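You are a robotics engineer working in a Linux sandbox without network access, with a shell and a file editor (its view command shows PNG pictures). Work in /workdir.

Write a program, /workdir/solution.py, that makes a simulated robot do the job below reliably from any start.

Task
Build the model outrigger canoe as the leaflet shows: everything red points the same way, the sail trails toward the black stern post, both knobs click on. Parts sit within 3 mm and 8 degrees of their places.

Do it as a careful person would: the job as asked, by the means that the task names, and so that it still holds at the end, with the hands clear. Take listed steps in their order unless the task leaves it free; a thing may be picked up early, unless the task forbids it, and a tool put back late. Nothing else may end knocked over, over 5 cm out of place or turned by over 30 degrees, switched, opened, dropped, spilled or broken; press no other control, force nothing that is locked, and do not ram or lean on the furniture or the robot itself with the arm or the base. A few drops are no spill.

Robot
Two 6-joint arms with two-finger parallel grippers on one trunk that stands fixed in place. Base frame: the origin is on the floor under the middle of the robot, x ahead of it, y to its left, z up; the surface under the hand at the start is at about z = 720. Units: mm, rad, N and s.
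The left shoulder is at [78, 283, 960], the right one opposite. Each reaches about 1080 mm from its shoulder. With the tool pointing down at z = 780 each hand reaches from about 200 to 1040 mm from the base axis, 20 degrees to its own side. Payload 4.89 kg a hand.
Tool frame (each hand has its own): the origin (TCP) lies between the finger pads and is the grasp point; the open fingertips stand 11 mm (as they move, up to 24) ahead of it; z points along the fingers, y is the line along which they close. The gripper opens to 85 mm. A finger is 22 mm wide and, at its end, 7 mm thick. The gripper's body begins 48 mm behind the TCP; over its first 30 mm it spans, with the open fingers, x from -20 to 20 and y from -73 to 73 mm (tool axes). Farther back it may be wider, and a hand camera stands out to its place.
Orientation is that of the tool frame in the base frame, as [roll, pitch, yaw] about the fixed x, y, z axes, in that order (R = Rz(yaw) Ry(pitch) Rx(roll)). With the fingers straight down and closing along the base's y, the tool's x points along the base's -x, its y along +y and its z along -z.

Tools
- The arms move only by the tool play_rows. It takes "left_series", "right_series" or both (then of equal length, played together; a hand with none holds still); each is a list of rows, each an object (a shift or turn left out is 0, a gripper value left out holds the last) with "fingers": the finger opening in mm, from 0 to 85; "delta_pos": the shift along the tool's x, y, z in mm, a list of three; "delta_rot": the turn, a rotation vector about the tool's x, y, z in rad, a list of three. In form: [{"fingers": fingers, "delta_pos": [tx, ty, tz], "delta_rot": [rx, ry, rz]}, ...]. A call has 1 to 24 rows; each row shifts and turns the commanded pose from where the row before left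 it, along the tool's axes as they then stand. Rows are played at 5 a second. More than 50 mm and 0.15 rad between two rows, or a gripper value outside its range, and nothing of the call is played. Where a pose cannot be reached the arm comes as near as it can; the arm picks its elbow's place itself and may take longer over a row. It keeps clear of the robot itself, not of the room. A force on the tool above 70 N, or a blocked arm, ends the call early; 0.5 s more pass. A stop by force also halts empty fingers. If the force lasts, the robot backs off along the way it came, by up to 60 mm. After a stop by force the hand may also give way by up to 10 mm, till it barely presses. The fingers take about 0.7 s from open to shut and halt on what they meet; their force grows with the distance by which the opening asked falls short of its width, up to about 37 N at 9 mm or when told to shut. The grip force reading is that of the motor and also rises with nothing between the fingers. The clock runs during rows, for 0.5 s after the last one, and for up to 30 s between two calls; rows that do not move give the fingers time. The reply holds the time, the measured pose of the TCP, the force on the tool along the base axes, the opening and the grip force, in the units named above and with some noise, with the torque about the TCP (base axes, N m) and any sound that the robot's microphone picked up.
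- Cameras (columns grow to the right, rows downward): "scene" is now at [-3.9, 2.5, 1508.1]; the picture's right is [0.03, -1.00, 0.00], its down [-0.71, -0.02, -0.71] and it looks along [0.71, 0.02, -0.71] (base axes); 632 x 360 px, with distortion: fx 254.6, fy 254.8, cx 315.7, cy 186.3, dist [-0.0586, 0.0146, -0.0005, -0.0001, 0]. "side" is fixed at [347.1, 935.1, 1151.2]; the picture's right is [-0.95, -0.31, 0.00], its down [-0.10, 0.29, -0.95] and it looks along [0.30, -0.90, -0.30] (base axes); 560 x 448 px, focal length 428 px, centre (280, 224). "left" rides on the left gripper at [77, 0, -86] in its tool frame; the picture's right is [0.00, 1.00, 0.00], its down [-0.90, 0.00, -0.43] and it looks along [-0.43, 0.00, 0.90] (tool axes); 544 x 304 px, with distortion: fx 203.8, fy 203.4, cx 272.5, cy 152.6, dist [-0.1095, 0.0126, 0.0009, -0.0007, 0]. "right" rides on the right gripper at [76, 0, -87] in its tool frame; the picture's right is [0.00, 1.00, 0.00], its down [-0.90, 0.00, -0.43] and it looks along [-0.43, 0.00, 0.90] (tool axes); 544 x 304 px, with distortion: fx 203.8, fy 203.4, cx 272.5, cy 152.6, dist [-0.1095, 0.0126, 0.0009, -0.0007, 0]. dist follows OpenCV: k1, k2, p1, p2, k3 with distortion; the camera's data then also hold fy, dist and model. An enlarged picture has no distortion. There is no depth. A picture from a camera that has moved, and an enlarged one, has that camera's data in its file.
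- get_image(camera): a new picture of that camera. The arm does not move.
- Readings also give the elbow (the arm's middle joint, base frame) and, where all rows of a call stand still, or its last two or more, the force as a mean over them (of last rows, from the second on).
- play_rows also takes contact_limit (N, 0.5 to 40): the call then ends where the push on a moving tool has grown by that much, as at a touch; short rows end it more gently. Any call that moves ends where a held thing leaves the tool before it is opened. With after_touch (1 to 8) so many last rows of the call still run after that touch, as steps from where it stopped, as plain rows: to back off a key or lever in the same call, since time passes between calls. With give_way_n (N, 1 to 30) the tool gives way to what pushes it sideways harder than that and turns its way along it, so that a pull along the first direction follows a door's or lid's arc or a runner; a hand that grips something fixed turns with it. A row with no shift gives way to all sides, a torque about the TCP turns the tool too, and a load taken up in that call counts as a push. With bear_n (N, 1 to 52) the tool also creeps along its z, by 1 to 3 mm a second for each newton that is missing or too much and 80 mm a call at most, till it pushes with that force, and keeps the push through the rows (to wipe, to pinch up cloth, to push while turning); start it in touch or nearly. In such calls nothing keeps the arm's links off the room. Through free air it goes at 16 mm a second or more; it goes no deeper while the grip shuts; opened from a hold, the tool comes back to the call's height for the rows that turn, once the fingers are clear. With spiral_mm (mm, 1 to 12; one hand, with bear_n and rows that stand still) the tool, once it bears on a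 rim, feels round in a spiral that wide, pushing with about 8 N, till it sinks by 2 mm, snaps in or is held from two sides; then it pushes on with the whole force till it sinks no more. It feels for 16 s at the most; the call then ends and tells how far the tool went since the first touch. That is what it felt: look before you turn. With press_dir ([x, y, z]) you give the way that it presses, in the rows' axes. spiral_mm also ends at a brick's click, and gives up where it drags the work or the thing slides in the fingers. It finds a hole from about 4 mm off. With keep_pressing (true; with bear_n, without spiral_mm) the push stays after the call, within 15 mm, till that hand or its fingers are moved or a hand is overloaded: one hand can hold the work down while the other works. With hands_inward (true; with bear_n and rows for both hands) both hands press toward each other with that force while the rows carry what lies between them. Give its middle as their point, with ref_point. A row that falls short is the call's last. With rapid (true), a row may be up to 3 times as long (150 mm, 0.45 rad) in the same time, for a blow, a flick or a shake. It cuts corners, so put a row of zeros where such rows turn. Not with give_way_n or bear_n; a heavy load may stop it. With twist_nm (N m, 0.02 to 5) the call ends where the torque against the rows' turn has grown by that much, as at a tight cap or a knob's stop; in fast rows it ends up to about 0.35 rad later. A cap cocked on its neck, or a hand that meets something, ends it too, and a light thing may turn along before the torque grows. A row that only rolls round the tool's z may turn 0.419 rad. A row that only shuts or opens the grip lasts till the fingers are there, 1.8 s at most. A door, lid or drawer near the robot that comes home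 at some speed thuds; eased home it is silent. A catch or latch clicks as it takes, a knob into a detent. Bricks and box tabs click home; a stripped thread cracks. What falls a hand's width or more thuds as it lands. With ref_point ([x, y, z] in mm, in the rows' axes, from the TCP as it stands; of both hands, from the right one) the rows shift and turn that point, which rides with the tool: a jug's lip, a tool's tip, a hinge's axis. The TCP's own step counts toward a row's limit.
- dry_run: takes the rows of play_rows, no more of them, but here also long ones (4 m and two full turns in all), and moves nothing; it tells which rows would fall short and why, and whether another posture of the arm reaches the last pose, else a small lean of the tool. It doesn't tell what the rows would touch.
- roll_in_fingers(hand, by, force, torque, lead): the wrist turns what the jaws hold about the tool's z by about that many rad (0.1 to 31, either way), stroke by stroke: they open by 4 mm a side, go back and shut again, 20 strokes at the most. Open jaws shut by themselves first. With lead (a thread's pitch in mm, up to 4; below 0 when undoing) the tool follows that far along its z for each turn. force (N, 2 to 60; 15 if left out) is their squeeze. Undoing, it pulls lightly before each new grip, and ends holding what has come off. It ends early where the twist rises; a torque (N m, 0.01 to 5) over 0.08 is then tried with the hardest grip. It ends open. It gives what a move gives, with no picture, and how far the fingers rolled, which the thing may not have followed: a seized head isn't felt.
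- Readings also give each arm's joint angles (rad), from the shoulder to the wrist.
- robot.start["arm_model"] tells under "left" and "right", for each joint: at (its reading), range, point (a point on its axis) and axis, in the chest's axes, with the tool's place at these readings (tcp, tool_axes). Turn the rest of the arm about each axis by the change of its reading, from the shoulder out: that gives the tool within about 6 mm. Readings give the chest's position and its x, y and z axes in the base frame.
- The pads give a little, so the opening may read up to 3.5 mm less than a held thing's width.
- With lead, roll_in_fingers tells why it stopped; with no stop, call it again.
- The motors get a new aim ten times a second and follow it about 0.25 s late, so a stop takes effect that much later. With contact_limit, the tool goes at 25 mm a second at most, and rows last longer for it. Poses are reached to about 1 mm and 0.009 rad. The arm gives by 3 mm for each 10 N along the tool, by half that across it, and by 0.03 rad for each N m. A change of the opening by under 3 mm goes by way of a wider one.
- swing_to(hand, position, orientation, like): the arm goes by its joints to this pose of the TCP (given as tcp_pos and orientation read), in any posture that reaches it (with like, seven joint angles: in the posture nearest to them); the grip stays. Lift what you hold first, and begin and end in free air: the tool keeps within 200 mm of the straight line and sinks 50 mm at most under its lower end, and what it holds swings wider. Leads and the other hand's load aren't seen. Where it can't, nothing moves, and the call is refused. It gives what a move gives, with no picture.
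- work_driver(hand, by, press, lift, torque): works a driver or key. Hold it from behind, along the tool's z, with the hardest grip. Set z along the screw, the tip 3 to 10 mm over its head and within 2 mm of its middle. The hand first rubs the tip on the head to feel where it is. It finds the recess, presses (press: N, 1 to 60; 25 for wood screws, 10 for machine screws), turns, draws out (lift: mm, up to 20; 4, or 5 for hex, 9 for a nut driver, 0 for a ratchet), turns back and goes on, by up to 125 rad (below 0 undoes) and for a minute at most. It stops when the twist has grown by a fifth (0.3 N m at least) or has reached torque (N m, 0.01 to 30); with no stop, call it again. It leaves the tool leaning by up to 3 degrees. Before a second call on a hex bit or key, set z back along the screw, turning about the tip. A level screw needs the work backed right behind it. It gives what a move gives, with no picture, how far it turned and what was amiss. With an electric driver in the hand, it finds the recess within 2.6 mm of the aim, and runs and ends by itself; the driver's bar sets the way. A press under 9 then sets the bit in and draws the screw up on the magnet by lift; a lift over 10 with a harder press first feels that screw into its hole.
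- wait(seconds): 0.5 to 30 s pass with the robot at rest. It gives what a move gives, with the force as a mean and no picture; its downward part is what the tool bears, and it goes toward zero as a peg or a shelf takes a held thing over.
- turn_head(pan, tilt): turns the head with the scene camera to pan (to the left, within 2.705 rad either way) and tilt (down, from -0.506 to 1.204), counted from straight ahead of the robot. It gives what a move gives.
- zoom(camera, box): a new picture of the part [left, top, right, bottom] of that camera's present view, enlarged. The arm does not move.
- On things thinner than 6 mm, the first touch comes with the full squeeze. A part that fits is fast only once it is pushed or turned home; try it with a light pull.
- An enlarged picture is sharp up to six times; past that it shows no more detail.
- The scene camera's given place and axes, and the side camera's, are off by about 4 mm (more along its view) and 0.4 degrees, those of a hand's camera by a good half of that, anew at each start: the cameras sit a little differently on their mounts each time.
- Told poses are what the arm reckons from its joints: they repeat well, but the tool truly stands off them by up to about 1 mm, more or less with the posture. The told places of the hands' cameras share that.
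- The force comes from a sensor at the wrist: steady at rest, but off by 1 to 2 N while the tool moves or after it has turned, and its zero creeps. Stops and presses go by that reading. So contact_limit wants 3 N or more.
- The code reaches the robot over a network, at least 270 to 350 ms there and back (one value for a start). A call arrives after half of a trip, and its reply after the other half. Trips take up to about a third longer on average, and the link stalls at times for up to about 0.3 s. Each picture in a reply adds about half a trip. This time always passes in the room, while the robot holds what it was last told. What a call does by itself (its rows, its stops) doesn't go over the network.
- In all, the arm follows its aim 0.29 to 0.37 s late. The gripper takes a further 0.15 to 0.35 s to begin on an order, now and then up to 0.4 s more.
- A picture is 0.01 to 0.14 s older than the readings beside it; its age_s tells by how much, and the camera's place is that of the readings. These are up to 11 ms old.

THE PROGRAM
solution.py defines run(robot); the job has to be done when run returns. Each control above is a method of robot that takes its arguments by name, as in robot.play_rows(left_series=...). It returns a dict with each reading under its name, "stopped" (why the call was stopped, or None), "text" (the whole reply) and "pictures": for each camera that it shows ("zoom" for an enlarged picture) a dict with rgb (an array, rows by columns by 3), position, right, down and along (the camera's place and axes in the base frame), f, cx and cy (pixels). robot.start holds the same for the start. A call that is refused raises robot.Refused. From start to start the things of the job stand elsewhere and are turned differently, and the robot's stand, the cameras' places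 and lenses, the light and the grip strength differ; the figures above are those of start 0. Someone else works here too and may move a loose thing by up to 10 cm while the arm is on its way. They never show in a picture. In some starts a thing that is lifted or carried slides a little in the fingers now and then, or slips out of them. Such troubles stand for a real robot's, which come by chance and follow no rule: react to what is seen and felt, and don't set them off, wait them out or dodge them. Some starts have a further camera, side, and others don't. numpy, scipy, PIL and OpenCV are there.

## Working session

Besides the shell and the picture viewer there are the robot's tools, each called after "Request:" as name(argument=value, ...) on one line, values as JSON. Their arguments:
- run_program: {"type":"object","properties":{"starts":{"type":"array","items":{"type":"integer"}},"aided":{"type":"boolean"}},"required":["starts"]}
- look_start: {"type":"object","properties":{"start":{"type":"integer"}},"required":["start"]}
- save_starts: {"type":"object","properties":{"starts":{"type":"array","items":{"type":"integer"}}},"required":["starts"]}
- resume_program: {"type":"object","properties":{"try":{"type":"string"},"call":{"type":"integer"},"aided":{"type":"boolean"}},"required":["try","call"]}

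Start 0 reads:
time_s: 0.0
left_tcp_pos: [686.0, 368.9, 1016.5]
left_orientation: [3.141, 0.0, 3.142]
left_contact_force: [0.0, 0.0, 0.0]
left_ft_torque: [0.0, 0.0, 0.0]
left_grip_width: 85.2
left_gripper_force: 0.1
left_joint angles: [-0.134, 0.325, 0.0, 1.515, 1.841, 1.571, -0.134]
left_elbow: [195.0, 430.8, 1362.9]
right_tcp_pos: [541.4, -144.3, 1040.7]
right_orientation: [3.142, 0.0, -3.142]
right_contact_force: [0.0, 0.0, 0.0]
right_ft_torque: [0.0, 0.0, 0.0]
right_grip_width: 85.2
right_gripper_force: 0.2
right_joint angles: [0.276, 0.14, 0.0, 1.684, 1.824, 1.571, 0.276]
right_elbow: [114.9, -396.9, 1380.9]
chest position: [0.0, -0.0, 959.9]
chest axes: [[1.0, -0.0002, 0.0], [0.0002, 1.0, 0.0], [0.0, 0.0, 1.0]]
head pan, tilt: [0.03, 0.787]
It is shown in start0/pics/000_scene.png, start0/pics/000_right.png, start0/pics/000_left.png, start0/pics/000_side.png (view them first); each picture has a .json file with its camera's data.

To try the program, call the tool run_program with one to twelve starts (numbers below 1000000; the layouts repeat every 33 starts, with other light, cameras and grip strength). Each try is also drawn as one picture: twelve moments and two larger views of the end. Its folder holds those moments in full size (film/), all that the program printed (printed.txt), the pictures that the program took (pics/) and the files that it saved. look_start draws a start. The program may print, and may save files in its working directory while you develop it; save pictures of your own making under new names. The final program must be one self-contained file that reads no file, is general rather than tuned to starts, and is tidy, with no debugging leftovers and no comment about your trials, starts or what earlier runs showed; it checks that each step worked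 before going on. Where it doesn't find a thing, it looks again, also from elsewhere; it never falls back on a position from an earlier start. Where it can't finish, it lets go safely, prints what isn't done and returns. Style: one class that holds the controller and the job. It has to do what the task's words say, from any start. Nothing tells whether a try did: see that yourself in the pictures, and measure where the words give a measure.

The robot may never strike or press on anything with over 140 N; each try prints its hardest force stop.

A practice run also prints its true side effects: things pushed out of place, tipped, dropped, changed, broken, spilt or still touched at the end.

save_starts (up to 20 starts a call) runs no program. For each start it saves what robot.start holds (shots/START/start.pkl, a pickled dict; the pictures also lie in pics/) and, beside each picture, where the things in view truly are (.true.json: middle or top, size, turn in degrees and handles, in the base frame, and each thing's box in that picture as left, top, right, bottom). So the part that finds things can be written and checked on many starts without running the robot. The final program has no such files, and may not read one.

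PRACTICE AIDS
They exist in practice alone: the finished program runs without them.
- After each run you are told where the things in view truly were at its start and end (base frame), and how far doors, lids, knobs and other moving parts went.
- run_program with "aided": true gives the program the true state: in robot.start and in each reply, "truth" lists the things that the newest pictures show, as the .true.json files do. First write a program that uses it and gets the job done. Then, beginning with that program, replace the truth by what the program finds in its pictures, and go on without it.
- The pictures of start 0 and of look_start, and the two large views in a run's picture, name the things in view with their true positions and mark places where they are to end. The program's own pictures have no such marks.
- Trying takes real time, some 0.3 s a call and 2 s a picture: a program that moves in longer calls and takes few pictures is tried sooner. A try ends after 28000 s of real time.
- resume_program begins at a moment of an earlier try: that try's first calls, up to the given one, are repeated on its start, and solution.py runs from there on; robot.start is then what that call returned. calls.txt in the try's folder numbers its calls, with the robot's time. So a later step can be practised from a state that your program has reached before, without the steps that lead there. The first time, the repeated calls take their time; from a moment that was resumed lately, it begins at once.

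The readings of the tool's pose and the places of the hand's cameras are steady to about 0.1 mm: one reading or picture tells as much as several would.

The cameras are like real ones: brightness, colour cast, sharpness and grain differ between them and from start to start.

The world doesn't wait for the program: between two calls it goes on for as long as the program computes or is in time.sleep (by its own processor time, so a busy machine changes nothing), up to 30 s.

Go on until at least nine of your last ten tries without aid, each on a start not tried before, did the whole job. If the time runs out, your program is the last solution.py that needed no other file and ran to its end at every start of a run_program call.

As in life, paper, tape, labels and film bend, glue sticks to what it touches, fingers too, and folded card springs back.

```bash
cd /workdir; ls -laR . | head -50; cat start0/pics/*.json; nproc; free -g
```

```text
.:
total 16
drwxr-xr-x  4 agent agent 4096 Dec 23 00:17 .
drwxr-xr-x 22 root  root  4096 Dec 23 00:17 ..
drwxr-xr-x  2 agent agent 4096 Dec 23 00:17 pics
drwxr-xr-x  3 agent agent 4096 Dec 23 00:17 start0

./pics:
total 8
drwxr-xr-x 2 agent agent 4096 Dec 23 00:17 .
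drwxr-xr-x 4 agent agent 4096 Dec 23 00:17 ..

./start0:
total 12
drwxr-xr-x 3 agent agent 4096 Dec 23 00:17 .
drwxr-xr-x 4 agent agent 4096 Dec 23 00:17 ..
drwxr-xr-x 2 agent agent 4096 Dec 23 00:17 pics

./start0/pics:
total 1292
drwxr-xr-x 2 agent agent   4096 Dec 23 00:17 .
drwxr-xr-x 3 agent agent   4096 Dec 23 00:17 ..
-rw-r--r-- 1 agent agent    272 Jan  1  1970 000_left.json
-rw-r--r-- 1 agent agent 219912 Jan  1  1970 000_left.png
-rw-r--r-- 1 agent agent    273 Jan  1  1970 000_right.json
-rw-r--r-- 1 agent agent 266492 Jan  1  1970 000_right.png
-rw-r--r-- 1 agent agent    272 Jan  1  1970 000_scene.json
-rw-r--r-- 1 agent agent 383956 Jan  1  1970 000_scene.png
-rw-r--r-- 1 agent agent    197 Jan  1  1970 000_side.json
-rw-r--r-- 1 agent agent 420131 Jan  1  1970 000_side.png
{"position": [608.7, 367.9, 1102.1], "right": [0.0002, 1.0, 0.0003], "down": [0.9024, -0.0003, 0.4309], "along": [0.4309, 0.0003, -0.9024], "f": 203.8, "cx": 272.5, "cy": 152.6, "fy": 203.4, "dist": [-0.1095, 0.0126, 0.0009, -0.0007, 0], "model": "radial", "age_s": 0.105}{"position": [466.7, -144.2, 1128.0], "right": [0.0002, 1.0, 0.0006], "down": [0.9027, -0.0004, 0.4304], "along": [0.4304, 0.0005, -0.9027], "f": 203.8, "cx": 272.5, "cy": 152.6, "fy": 203.4, "dist": [-0.1095, 0.0126, 0.0009, -0.0007, 0], "model": "radial", "age_s": 0.095}{"position": [-3.9, 2.5, 1508.1], "right": [0.0294, -0.9996, 0.0], "down": [-0.7079, -0.0208, -0.706], "along": [0.7057, 0.0208, -0.7082], "f": 254.6, "cx": 315.7, "cy": 186.3, "fy": 254.8, "dist": [-0.0586, 0.0146, -0.0005, -0.0001, 0], "model": "radial", "age_s": 0.112}{"position": [347.1, 935.1, 1151.2], "right": [-0.9493, -0.3145, 0.0], "down": [-0.0954, 0.2881, -0.9528], "along": [0.2997, -0.9045, -0.3035], "f": 427.7, "cx": 280.0, "cy": 224.0, "age_s":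 0.102}2
               total        used        free      shared  buff/cache   available
Mem:               3           0           3           0           0           3
Swap:              0           0           0
```

View /workdir/start0/pics/000_scene.png

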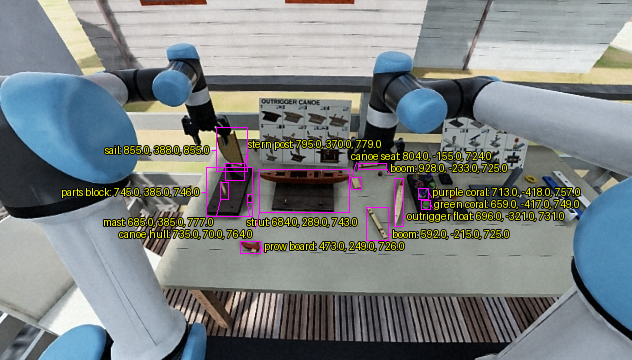

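View /workdir/start0/pics/000_right.png

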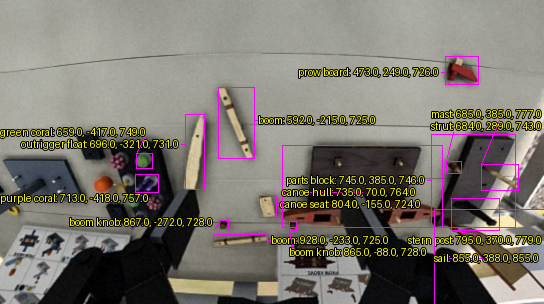

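View /workdir/start0/pics/000_left.png

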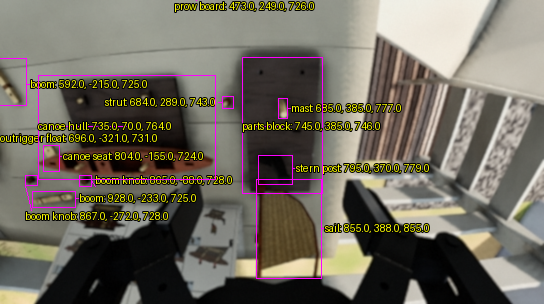

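View /workdir/start0/pics/000_side.png

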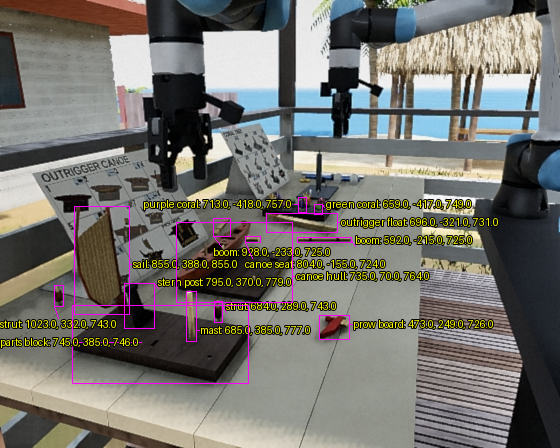

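```bash
cd /workdir; cat > solution.py <<'EOF'
def run(robot):
    print(robot.start.keys())
    print(robot.start.get("truth"))
    print(robot.start["arm_model"])
    print(robot.start["text"])
    r = robot.zoom(camera="scene", box=[250, 90, 360, 175])
    print(r["text"]); print({k:v for k,v in r["pictures"]["zoom"].items() if k!="rgb"}, r["pictures"]["zoom"]["rgb"].shape)
    robot.zoom(camera="scene", box=[250, 160, 360, 222])
    robot.zoom(camera="scene", box=[190, 120, 290, 222])
    robot.zoom(camera="scene", box=[330, 155, 440, 245])
    robot.zoom(camera="side", box=[20, 140, 220, 320])
    robot.zoom(camera="side", box=[60, 200, 240, 390])
    robot.zoom(camera="side", box=[160, 200, 300, 320])
    robot.zoom(camera="side", box=[290, 290, 380, 360])
EOF
```

```text
(no output)
```

Request:
run_program(starts=[0], aided=true)

```text
start 0: the program ran to its end; ended at 5 s after 8 calls; force stops 0; side effects: none; picture: runs/001_start0/film.png
truly, at the start (base frame, mm): outrigger float middle [696.0, -321.0, 731.0], turned -18.0 degrees; strut middle [1023.0, 332.0, 743.0], turned -69.0 degrees; boom middle [928.0, -233.0, 725.0], turned -170.0 degrees; strut middle [684.0, 289.0, 743.0], turned -62.0 degrees; boom middle [592.0, -215.0, 725.0], turned -72.0 degrees; canoe seat middle [804.0, -155.0, 724.0], turned 102.0 degrees; prow board middle [473.0, 249.0, 726.0], turned 79.0 degrees; stern post middle [795.0, 370.0, 779.0], turned -90.0 degrees; mast middle [685.0, 385.0, 777.0], turned -90.0 degrees; sail middle [855.0, 388.0, 855.0], turned -90.0 degrees; boom knob middle [865.0, -88.0, 728.0], turned 19.0 degrees; boom knob middle [867.0, -272.0, 728.0], turned -44.0 degrees; parts block middle [745.0, 385.0, 746.0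], turned -90.0 degrees; canoe hull middle [735.0, 70.0, 764.0], turned -90.0 degrees; green coral middle [659.0, -417.0, 749.0], turned -90.0 degrees; purple coral middle [713.0, -418.0, 757.0], turned -90.0 degrees
truly, at the end (base frame, mm): outrigger float middle [696.0, -321.0, 731.0], turned -18.0 degrees; strut middle [1023.0, 332.0, 743.0], turned -69.0 degrees; boom middle [928.0, -233.0, 725.0], turned -170.0 degrees; strut middle [684.0, 289.0, 743.0], turned -62.0 degrees; boom middle [592.0, -215.0, 725.0], turned -72.0 degrees; canoe seat middle [804.0, -155.0, 724.0], turned 102.0 degrees; prow board middle [473.0, 249.0, 726.0], turned 79.0 degrees; stern post middle [795.0, 370.0, 779.0], turned -90.0 degrees; mast middle [685.0, 385.0, 777.0], turned -90.0 degrees; sail middle [855.0, 388.0, 855.0], turned -90.0 degrees; boom knob middle [865.0, -88.0, 728.0], turned 19.0 degrees; boom knob middle [867.0, -272.0, 728.0], turned -44.0 degrees; parts block middle [745.0, 385.0, 746.0], turned -90.0 degrees; canoe hull middle [735.0, 70.0, 764.0], turned -90.0 degrees; green coral middle [659.0, -417.0, 749.0], turned -90.0 degrees; purple coral middle [713.0, -418.0, 757.0], turned -90.0 degrees
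}]
{'left': {'at': [-0.13387, 0.32481, 0.0, 1.51564, 1.84062, 1.5708, -0.13404], 'range': [[-2.96706, 2.96706], [-1.65806, 1.95477], [0.0, 0.0], [0.03491, 2.86234], [-1.15192, 4.76475], [-2.96706, 2.96706], [-3.05433, 3.05433]], 'point': [[60.0, 420.0, 0.0], [78.4, 283.2, 0.0], [78.4, 283.2, 0.0], [195.3, 431.2, 402.8], [569.8, 481.6, 298.4], [586.8, 355.7, 298.4], [685.9, 369.1, 198.4]], 'axis': [[0.0, 0.0, -1.0], [-0.1335, 0.9911, 0.0], [0.0, 0.0, 0.0], [-0.1335, 0.9911, 0.0], [0.1335, -0.9911, 0.0], [0.9911, 0.1335, 0.0003], [-0.0003, -0.0001, 1.0]], 'slides': [False, False, False, False, False, False, False], 'tcp': [685.9, 369.1, 56.4], 'tool_axes': [[-1.0, 0.0002, -0.0003], [0.0002, 1.0, 0.0001], [0.0003, 0.0001, -1.0]]}, 'right': {'at': [0.27663, 0.13945, 0.0, 1.68442, 1.82352, 1.5708, 0.27663], 'range': [[-2.96706, 2.96706], [-1.65806, 1.95477], [0.0, 0.0], [0.03491, 2.86234], [-1.15192, 4.76475], [-2.96706, 2.96706], [-3.05433, 3.05433]], 'point': [[60.0, -420.0, 0.0], [22.3, -287.2, 0.0], [22.3, -287.2, 0.0], [114.9, -397.1, 420.9], [480.0, -293.5, 322.7], [445.3, -171.3, 322.7], [541.5, -144.0, 222.7]], 'axis': [[0.0, 0.0, 1.0], [-0.273, 0.962, 0.0], [0.0, 0.0, 0.0], [-0.273, 0.962, 0.0], [0.273, -0.962, 0.0], [-0.962, -0.273, 0.0002], [-0.0003, 0.0, -1.0]], 'slides': [False, False, False, False, False, False, False], 'tcp': [541.5, -144.0, 80.7], 'tool_axes': [[-1.0, 0.0001, 0.0003], [0.0001, 1.0, 0.0], [-0.0003, 0.0, -1.0]]}}
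time_s: 0.0
left_tcp_pos: [686.0, 368.9, 1016.5]
left_orientation: [3.141, 0.0, 3.142]
left_contact_force: [0.0, 0.0, 0.0]
left_ft_torque: [0.0, 0.0, 0.0]
left_grip_width: 85.2
left_gripper_force: 0.1
left_joint angles: [-0.134, 0.325, 0.0, 1.515, 1.841, 1.571, -0.134]
left_elbow: [195.0, 430.8, 1362.9]
right_tcp_pos: [541.4, -144.3, 1040.7]
right_orientation: [3.142, 0.0, -3.142]
right_contact_force: [0.0, 0.0, 0.0]
right_ft_torque: [0.0, 0.0, 0.0]
right_grip_width: 85.2
right_gripper_force: 0.2
right_joint angles: [0.276, 0.14, 0.0, 1.684, 1.824, 1.571, 0.276]
right_elbow: [114.9, -396.9, 1380.9]
chest position: [0.0, -0.0, 959.9]
chest axes: [[1.0, -0.0002, 0.0], [0.0002, 1.0, 0.0], [0.0, 0.0, 1.0]]
head pan, tilt: [0.03, 0.787]
4.16 times; it has an f, cx and cy of its own
{'position': array([  -3.9,    2.5, 1508.1]), 'right': array([ 0.0296, -0.9996,  0.    ]), 'down': array([-0.7079, -0.021 , -0.706 ]), 'along': array([ 0.7057,  0.0209, -0.7082]), 'f': 1058.5, 'cx': 361.1, 'cy': 404.4, 'age_s': 0.098} (357, 632, 3)
```

Request:
save_starts(starts=[0,1,2,3,4,5,6,7,8,9,10,11,12,13,14,15,16,17,18,19])

```text
shots/0: start.pkl, pics/000_scene.true.json, pics/000_right.true.json, pics/000_left.true.json, pics/000_side.true.json
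shots/1: start.pkl, pics/000_scene.true.json, pics/000_right.true.json, pics/000_left.true.json, pics/000_side.true.json
shots/2: start.pkl, pics/000_scene.true.json, pics/000_right.true.json, pics/000_left.true.json, pics/000_side.true.json
shots/3: start.pkl, pics/000_scene.true.json, pics/000_right.true.json, pics/000_left.true.json, pics/000_side.true.json
shots/4: start.pkl, pics/000_scene.true.json, pics/000_right.true.json, pics/000_left.true.json, pics/000_side.true.json
shots/5: start.pkl, pics/000_scene.true.json, pics/000_right.true.json, pics/000_left.true.json, pics/000_side.true.json
shots/6: start.pkl, pics/000_scene.true.json, pics/000_right.true.json, pics/000_left.true.json, pics/000_side.true.json
shots/7: start.pkl, pics/000_scene.true.json, pics/000_right.true.json, pics/000_left.true.json, pics/000_side.true.json
shots/8: start.pkl, pics/000_scene.true.json, pics/000_right.true.json, pics/000_left.true.json, pics/000_side.true.json
shots/9: start.pkl, pics/000_scene.true.json, pics/000_right.true.json, pics/000_left.true.json, pics/000_side.true.json
shots/10: start.pkl, pics/000_scene.true.json, pics/000_right.true.json, pics/000_left.true.json, pics/000_side.true.json
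shots/11: start.pkl, pics/000_scene.true.json, pics/000_right.true.json, pics/000_left.true.json, pics/000_side.true.json
shots/12: start.pkl, pics/000_scene.true.json, pics/000_right.true.json, pics/000_left.true.json, pics/000_side.true.json
shots/13: start.pkl, pics/000_scene.true.json, pics/000_right.true.json, pics/000_left.true.json, pics/000_side.true.json
shots/14: start.pkl, pics/000_scene.true.json, pics/000_right.true.json, pics/000_left.true.json, pics/000_side.true.json
shots/15: start.pkl, pics/000_scene.true.json, pics/000_right.true.json, pics/000_left.true.json, pics/000_side.true.json
shots/16: start.pkl, pics/000_scene.true.json, pics/000_right.true.json, pics/000_left.true.json, pics/000_side.true.json
shots/17: start.pkl, pics/000_scene.true.json, pics/000_right.true.json, pics/000_left.true.json, pics/000_side.true.json
shots/18: start.pkl, pics/000_scene.true.json, pics/000_right.true.json, pics/000_left.true.json, pics/000_side.true.json
shots/19: start.pkl, pics/000_scene.true.json, pics/000_right.true.json, pics/000_left.true.json, pics/000_side.true.json
```

```bash
cd /workdir; ls -R runs/001_start0 | head -60; cat runs/001_start0/printed.txt | head -c 9000; cat runs/001_start0/calls.txt; cat shots/0/pics/000_scene.true.json
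```

```text
runs/001_start0:
calls.txt
film
film.png
pics
printed.txt
solution.py

runs/001_start0/film:
00_0s.png
01_0s.png
02_0s.png
03_0s.png
04_0s.png
05_0s.png
06_5s.png
07_5s.png
08_5s.png
09_5s.png
10_5s.png
11_5s.png

runs/001_start0/pics:
000_left.json
000_left.png
000_right.json
000_right.png
000_scene.json
000_scene.png
000_side.json
000_side.png
001_zoom.json
001_zoom.png
002_zoom.json
002_zoom.png
003_zoom.json
003_zoom.png
004_zoom.json
004_zoom.png
005_zoom.json
005_zoom.png
006_zoom.json
006_zoom.png
007_zoom.json
007_zoom.png
008_zoom.json
008_zoom.png
dict_keys(['stopped', 'text', 'time_s', 'left_tcp_pos', 'left_orientation', 'left_contact_force', 'left_ft_torque', 'left_grip_width', 'left_gripper_force', 'left_joint angles', 'left_elbow', 'right_tcp_pos', 'right_orientation', 'right_contact_force', 'right_ft_torque', 'right_grip_width', 'right_gripper_force', 'right_joint angles', 'right_elbow', 'chest position', 'chest axes', 'head pan, tilt', 'truth', 'pictures', 'arm_model'])
[{'name': 'outrigger float', 'centre': [696.0, -321.0, 731.0], 'size': [270.0, 25.0, 22.0], 'yaw': -18.0, 'tilt': 0, 'foot_top_z': [720.0, 742.0]}, {'name': 'strut', 'centre': [1023.0, 332.0, 743.0], 'size': [15.0, 15.0, 46.0], 'yaw': -69.0, 'tilt': 0, 'foot_top_z': [720.0, 766.0]}, {'name': 'boom', 'centre': [928.0, -233.0, 725.0], 'size': [14.0, 155.0, 10.0], 'yaw': -170.0, 'tilt': 0, 'foot_top_z': [720.0, 730.0]}, {'name': 'strut', 'centre': [684.0, 289.0, 743.0], 'size': [15.0, 15.0, 46.0], 'yaw': -62.0, 'tilt': 0, 'foot_top_z': [720.0, 766.0]}, {'name': 'boom', 'centre': [592.0, -215.0, 725.0], 'size': [14.0, 155.0, 10.0], 'yaw': -72.0, 'tilt': 0, 'foot_top_z': [720.0, 730.0]}, {'name': 'canoe seat', 'centre': [804.0, -155.0, 724.0], 'size': [30.0, 62.0, 9.0], 'yaw': 102.0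, 'tilt': 0, 'foot_top_z': [720.0, 729.0]}, {'name': 'prow board', 'centre': [473.0, 249.0, 726.0], 'size': [76.0, 13.0, 45.0], 'yaw': 79.0, 'tilt': 89, 'foot_top_z': [719.0, 733.0]}, {'name': 'stern post', 'centre': [795.0, 370.0, 779.0], 'size': [58.0, 14.0, 98.0], 'yaw': -90.0, 'tilt': 0, 'foot_top_z': [730.0, 828.0]}, {'name': 'mast', 'centre': [685.0, 385.0, 777.0], 'size': [10.0, 10.0, 105.0], 'yaw': -90.0, 'tilt': 0, 'foot_top_z': [725.0, 830.0]}, {'name': 'sail', 'centre': [855.0, 388.0, 855.0], 'size': [97.0, 18.0, 229.0], 'yaw': -90.0, 'tilt': 2, 'foot_top_z': [739.0, 971.0]}, {'name': 'boom knob', 'centre': [865.0, -88.0, 728.0], 'size': [19.0, 19.0, 17.0], 'yaw': 19.0, 'tilt': 0, 'foot_top_z': [720.0, 737.0]}, {'name': 'boom knob', 'centre': [867.0, -272.0, 728.0], 'size': [19.0, 19.0, 17.0], 'yaw': -44.0, 'tilt': 0, 'foot_top_z': [720.0, 737.0]}, {'name': 'parts block', 'centre': [745.0, 385.0, 746.0], 'size': [130.0, 270.0, 52.0], 'yaw': -90.0, 'tilt': 0, 'foot_top_z': [720.0, 772.0]}, {'name': 'canoe hull', 'centre': [735.0, 70.0, 764.0], 'size': [380.0, 190.0, 89.0], 'yaw': -90.0, 'tilt': 0, 'foot_top_z': [720.0, 809.0]}, {'name': 'green coral', 'centre': [659.0, -417.0, 749.0], 'size': [28.0, 28.0, 46.0], 'yaw': -90.0, 'tilt': 0, 'foot_top_z': [726.0, 772.0]}, {'name': 'purple coral', 'centre': [713.0, -418.0, 757.0], 'size': [31.0, 28.0, 61.0], 'yaw': -90.0, 'tilt': 0, 'foot_top_z': [726.0, 787.0]}]
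{'left': {'at': [-0.13387, 0.32481, 0.0, 1.51564, 1.84062, 1.5708, -0.13404], 'range': [[-2.96706, 2.96706], [-1.65806, 1.95477], [0.0, 0.0], [0.03491, 2.86234], [-1.15192, 4.76475], [-2.96706, 2.96706], [-3.05433, 3.05433]], 'point': [[60.0, 420.0, 0.0], [78.4, 283.2, 0.0], [78.4, 283.2, 0.0], [195.3, 431.2, 402.8], [569.8, 481.6, 298.4], [586.8, 355.7, 298.4], [685.9, 369.1, 198.4]], 'axis': [[0.0, 0.0, -1.0], [-0.1335, 0.9911, 0.0], [0.0, 0.0, 0.0], [-0.1335, 0.9911, 0.0], [0.1335, -0.9911, 0.0], [0.9911, 0.1335, 0.0003], [-0.0003, -0.0001, 1.0]], 'slides': [False, False, False, False, False, False, False], 'tcp': [685.9, 369.1, 56.4], 'tool_axes': [[-1.0, 0.0002, -0.0003], [0.0002, 1.0, 0.0001], [0.0003, 0.0001, -1.0]]}, 'right': {'at': [0.27663, 0.13945, 0.0, 1.68442, 1.82352, 1.5708, 0.27663], 'range': [[-2.96706, 2.96706], [-1.65806, 1.95477], [0.0, 0.0], [0.03491, 2.86234], [-1.15192, 4.76475], [-2.96706, 2.96706], [-3.05433, 3.05433]], 'point': [[60.0, -420.0, 0.0], [22.3, -287.2, 0.0], [22.3, -287.2, 0.0], [114.9, -397.1, 420.9], [480.0, -293.5, 322.7], [445.3, -171.3, 322.7], [541.5, -144.0, 222.7]], 'axis': [[0.0, 0.0, 1.0], [-0.273, 0.962, 0.0], [0.0, 0.0, 0.0], [-0.273, 0.962, 0.0], [0.273, -0.962, 0.0], [-0.962, -0.273, 0.0002], [-0.0003, 0.0, -1.0]], 'slides': [False, False, False, False, False, False, False], 'tcp': [541.5, -144.0, 80.7], 'tool_axes': [[-1.0, 0.0001, 0.0003], [0.0001, 1.0, 0.0], [-0.0003, 0.0, -1.0]]}}
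time_s: 0.0
left_tcp_pos: [686.0, 368.9, 1016.5]
left_orientation: [3.141, 0.0, 3.142]
left_contact_force: [0.0, 0.0, 0.0]
left_ft_torque: [0.0, 0.0, 0.0]
left_grip_width: 85.2
left_gripper_force: 0.1
left_joint angles: [-0.134, 0.325, 0.0, 1.515, 1.841, 1.571, -0.134]
left_elbow: [195.0, 430.8, 1362.9]
right_tcp_pos: [541.4, -144.3, 1040.7]
right_orientation: [3.142, 0.0, -3.142]
right_contact_force: [0.0, 0.0, 0.0]
right_ft_torque: [0.0, 0.0, 0.0]
right_grip_width: 85.2
right_gripper_force: 0.2
right_joint angles: [0.276, 0.14, 0.0, 1.684, 1.824, 1.571, 0.276]
right_elbow: [114.9, -396.9, 1380.9]
chest position: [0.0, -0.0, 959.9]
chest axes: [[1.0, -0.0002, 0.0], [0.0002, 1.0, 0.0], [0.0, 0.0, 1.0]]
head pan, tilt: [0.03, 0.787]
4.16 times; it has an f, cx and cy of its own
{'position': array([  -3.9,    2.5, 1508.1]), 'right': array([ 0.0296, -0.9996,  0.    ]), 'down': array([-0.7079, -0.021 , -0.706 ]), 'along': array([ 0.7057,  0.0209, -0.7082]), 'f': 1058.5, 'cx': 361.1, 'cy': 404.4, 'age_s': 0.098} (357, 632, 3)
1 0.2 s zoom
2 0.8 s zoom
3 1.4 s zoom
4 1.9 s zoom
5 2.5 s zoom
6 3.1 s zoom
7 3.7 s zoom
8 4.2 s zoom
{"time_s": 0.0, "things": [{"name": "outrigger float", "centre": [696.0, -321.0, 731.0], "size": [270.0, 25.0, 22.0], "yaw": -18.0, "tilt": 0, "foot_top_z": [720.0, 742.0], "box": [394, 178, 403, 226]}, {"name": "strut", "centre": [1023.0, 332.0, 743.0], "size": [15.0, 15.0, 46.0], "yaw": -69.0, "tilt": 0, "foot_top_z": [720.0, 766.0]}, {"name": "boom", "centre": [928.0, -233.0, 725.0], "size": [14.0, 155.0, 10.0], "yaw": -170.0, "tilt": 0, "foot_top_z": [720.0, 730.0], "box": [358, 163, 386, 169]}, {"name": "strut", "centre": [684.0, 289.0, 743.0], "size": [15.0, 15.0, 46.0], "yaw": -62.0, "tilt": 0, "foot_top_z": [720.0, 766.0], "box": [247, 194, 252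, 202]}, {"name": "boom", "centre": [592.0, -215.0, 725.0], "size": [14.0, 155.0, 10.0], "yaw": -72.0, "tilt": 0, "foot_top_z": [720.0, 730.0], "box": [366, 207, 388, 240]}, {"name": "canoe seat", "centre": [804.0, -155.0, 724.0], "size": [30.0, 62.0, 9.0], "yaw": 102.0, "tilt": 0, "foot_top_z": [720.0, 729.0], "box": [351, 177, 361, 189]}, {"name": "prow board", "centre": [473.0, 249.0, 726.0], "size": [76.0, 13.0, 45.0], "yaw": 79.0, "tilt": 89, "foot_top_z": [719.0, 733.0], "box": [240, 241, 260, 253]}, {"name": "stern post", "centre": [795.0, 370.0, 779.0], "size": [58.0, 14.0, 98.0], "yaw": -90.0, "tilt": 0, "foot_top_z": [730.0, 828.0], "box": [225, 163, 244, 180]}, {"name": "mast", "centre": [685.0, 385.0, 777.0], "size": [10.0, 10.0, 105.0], "yaw": -90.0, "tilt": 0, "foot_top_z": [725.0, 830.0], "box": [220, 182, 228, 199]}, {"name": "sail", "centre": [855.0, 388.0, 855.0], "size": [97.0, 18.0, 229.0], "yaw": -90.0, "tilt": 2, "foot_top_z": [739.0, 971.0], "box": [216, 127, 247, 171]}, {"name": "boom knob", "centre": [865.0, -88.0, 728.0], "size": [19.0, 19.0, 17.0], "yaw": 19.0, "tilt": 0, "foot_top_z": [720.0, 737.0]}, {"name": "boom knob", "centre": [867.0, -272.0, 728.0], "size": [19.0, 19.0, 17.0], "yaw": -44.0, "tilt": 0, "foot_top_z": [720.0, 737.0]}, {"name": "parts block", "centre": [745.0, 385.0, 746.0], "size": [130.0, 270.0, 52.0], "yaw": -90.0, "tilt": 0, "foot_top_z": [720.0, 772.0], "box": [206, 167, 252, 216]}, {"name": "canoe hull", "centre": [735.0, 70.0, 764.0], "size": [380.0, 190.0, 89.0], "yaw": -90.0, "tilt": 0, "foot_top_z": [720.0, 809.0], "box": [259, 169, 349, 212]}, {"name": "green coral", "centre": [659.0, -417.0, 749.0], "size": [28.0, 28.0, 46.0], "yaw": -90.0, "tilt": 0, "foot_top_z": [726.0, 772.0], "box": [421, 200, 430, 209]}, {"name":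 "purple coral", "centre": [713.0, -418.0, 757.0], "size": [31.0, 28.0, 61.0], "yaw": -90.0, "tilt": 0, "foot_top_z": [726.0, 787.0], "box": [418, 188, 428, 199]}]}
```

View /workdir/runs/001_start0/film.png

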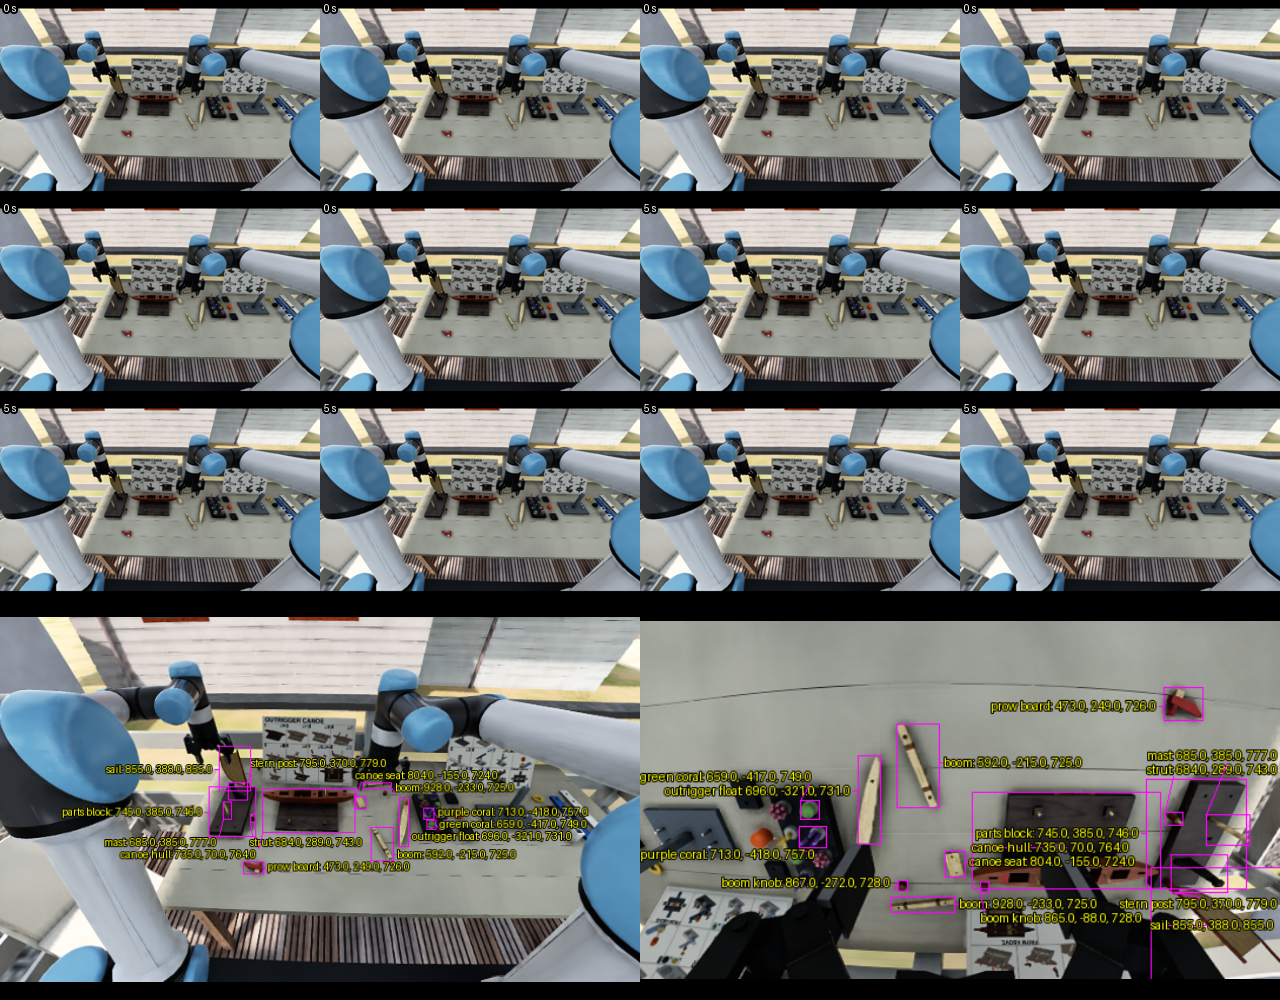

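View /workdir/runs/001_start0/pics/001_zoom.png

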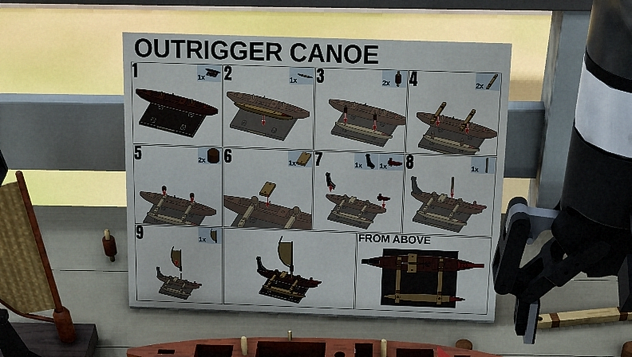

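```bash
cd /workdir; mkdir -p dev; cat > dev/mont.py <<'EOF'
import sys, cv2, numpy as np
def mont(files, out, cols=2, scale=1.0, label=True):
    ims=[]
    for f in files:
        im=cv2.imread(f) if isinstance(f,str) else f
        if scale!=1: im=cv2.resize(im,None,fx=scale,fy=scale,interpolation=cv2.INTER_CUBIC if scale>1 else cv2.INTER_AREA)
        if label and isinstance(f,str):
            p=f.split('/')
            t=p[-3][:14]+'/'+p[-1][:-4] if len(p)>2 else f
            cv2.putText(im,t,(3,12),0,0.4,(0,0,0),3); cv2.putText(im,t,(3,12),0,0.4,(0,255,255),1)
        ims.append(im)
    h=max(i.shape[0] for i in ims); w=max(i.shape[1] for i in ims)
    rows=(len(ims)+cols-1)//cols
    M=np.zeros((rows*h,cols*w,3),np.uint8)
    for k,i in enumerate(ims):
        M[k//cols*h:k//cols*h+i.shape[0],k%cols*w:k%cols*w+i.shape[1]]=i
    cv2.imwrite(out,M)
if __name__=="__main__":
    mont(sys.argv[4:],sys.argv[1],int(sys.argv[2]),float(sys.argv[3]))
EOF
python3 dev/mont.py /tmp/m.png 2 1 runs/001_start0/pics/00[2-7]_zoom.png; python3 -c "import cv2,scipy,numpy,sys;print(cv2.__version__,scipy.__version__,numpy.__version__,sys.version)"; pip list 2>/dev/null; which gcc g++ cc
```

```text
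4.12.0 1.16.1 2.3.5 3.13.15 (main, Aug  5 2026, 12:25:43) [GCC 15.3.0]which: no gcc in (/usr/local/sbin:/usr/local/bin:/usr/sbin:/usr/bin:/sbin:/bin)
which: no g++ in (/usr/local/sbin:/usr/local/bin:/usr/sbin:/usr/bin:/sbin:/bin)
which: no cc in (/usr/local/sbin:/usr/local/bin:/usr/sbin:/usr/bin:/sbin:/bin)
```

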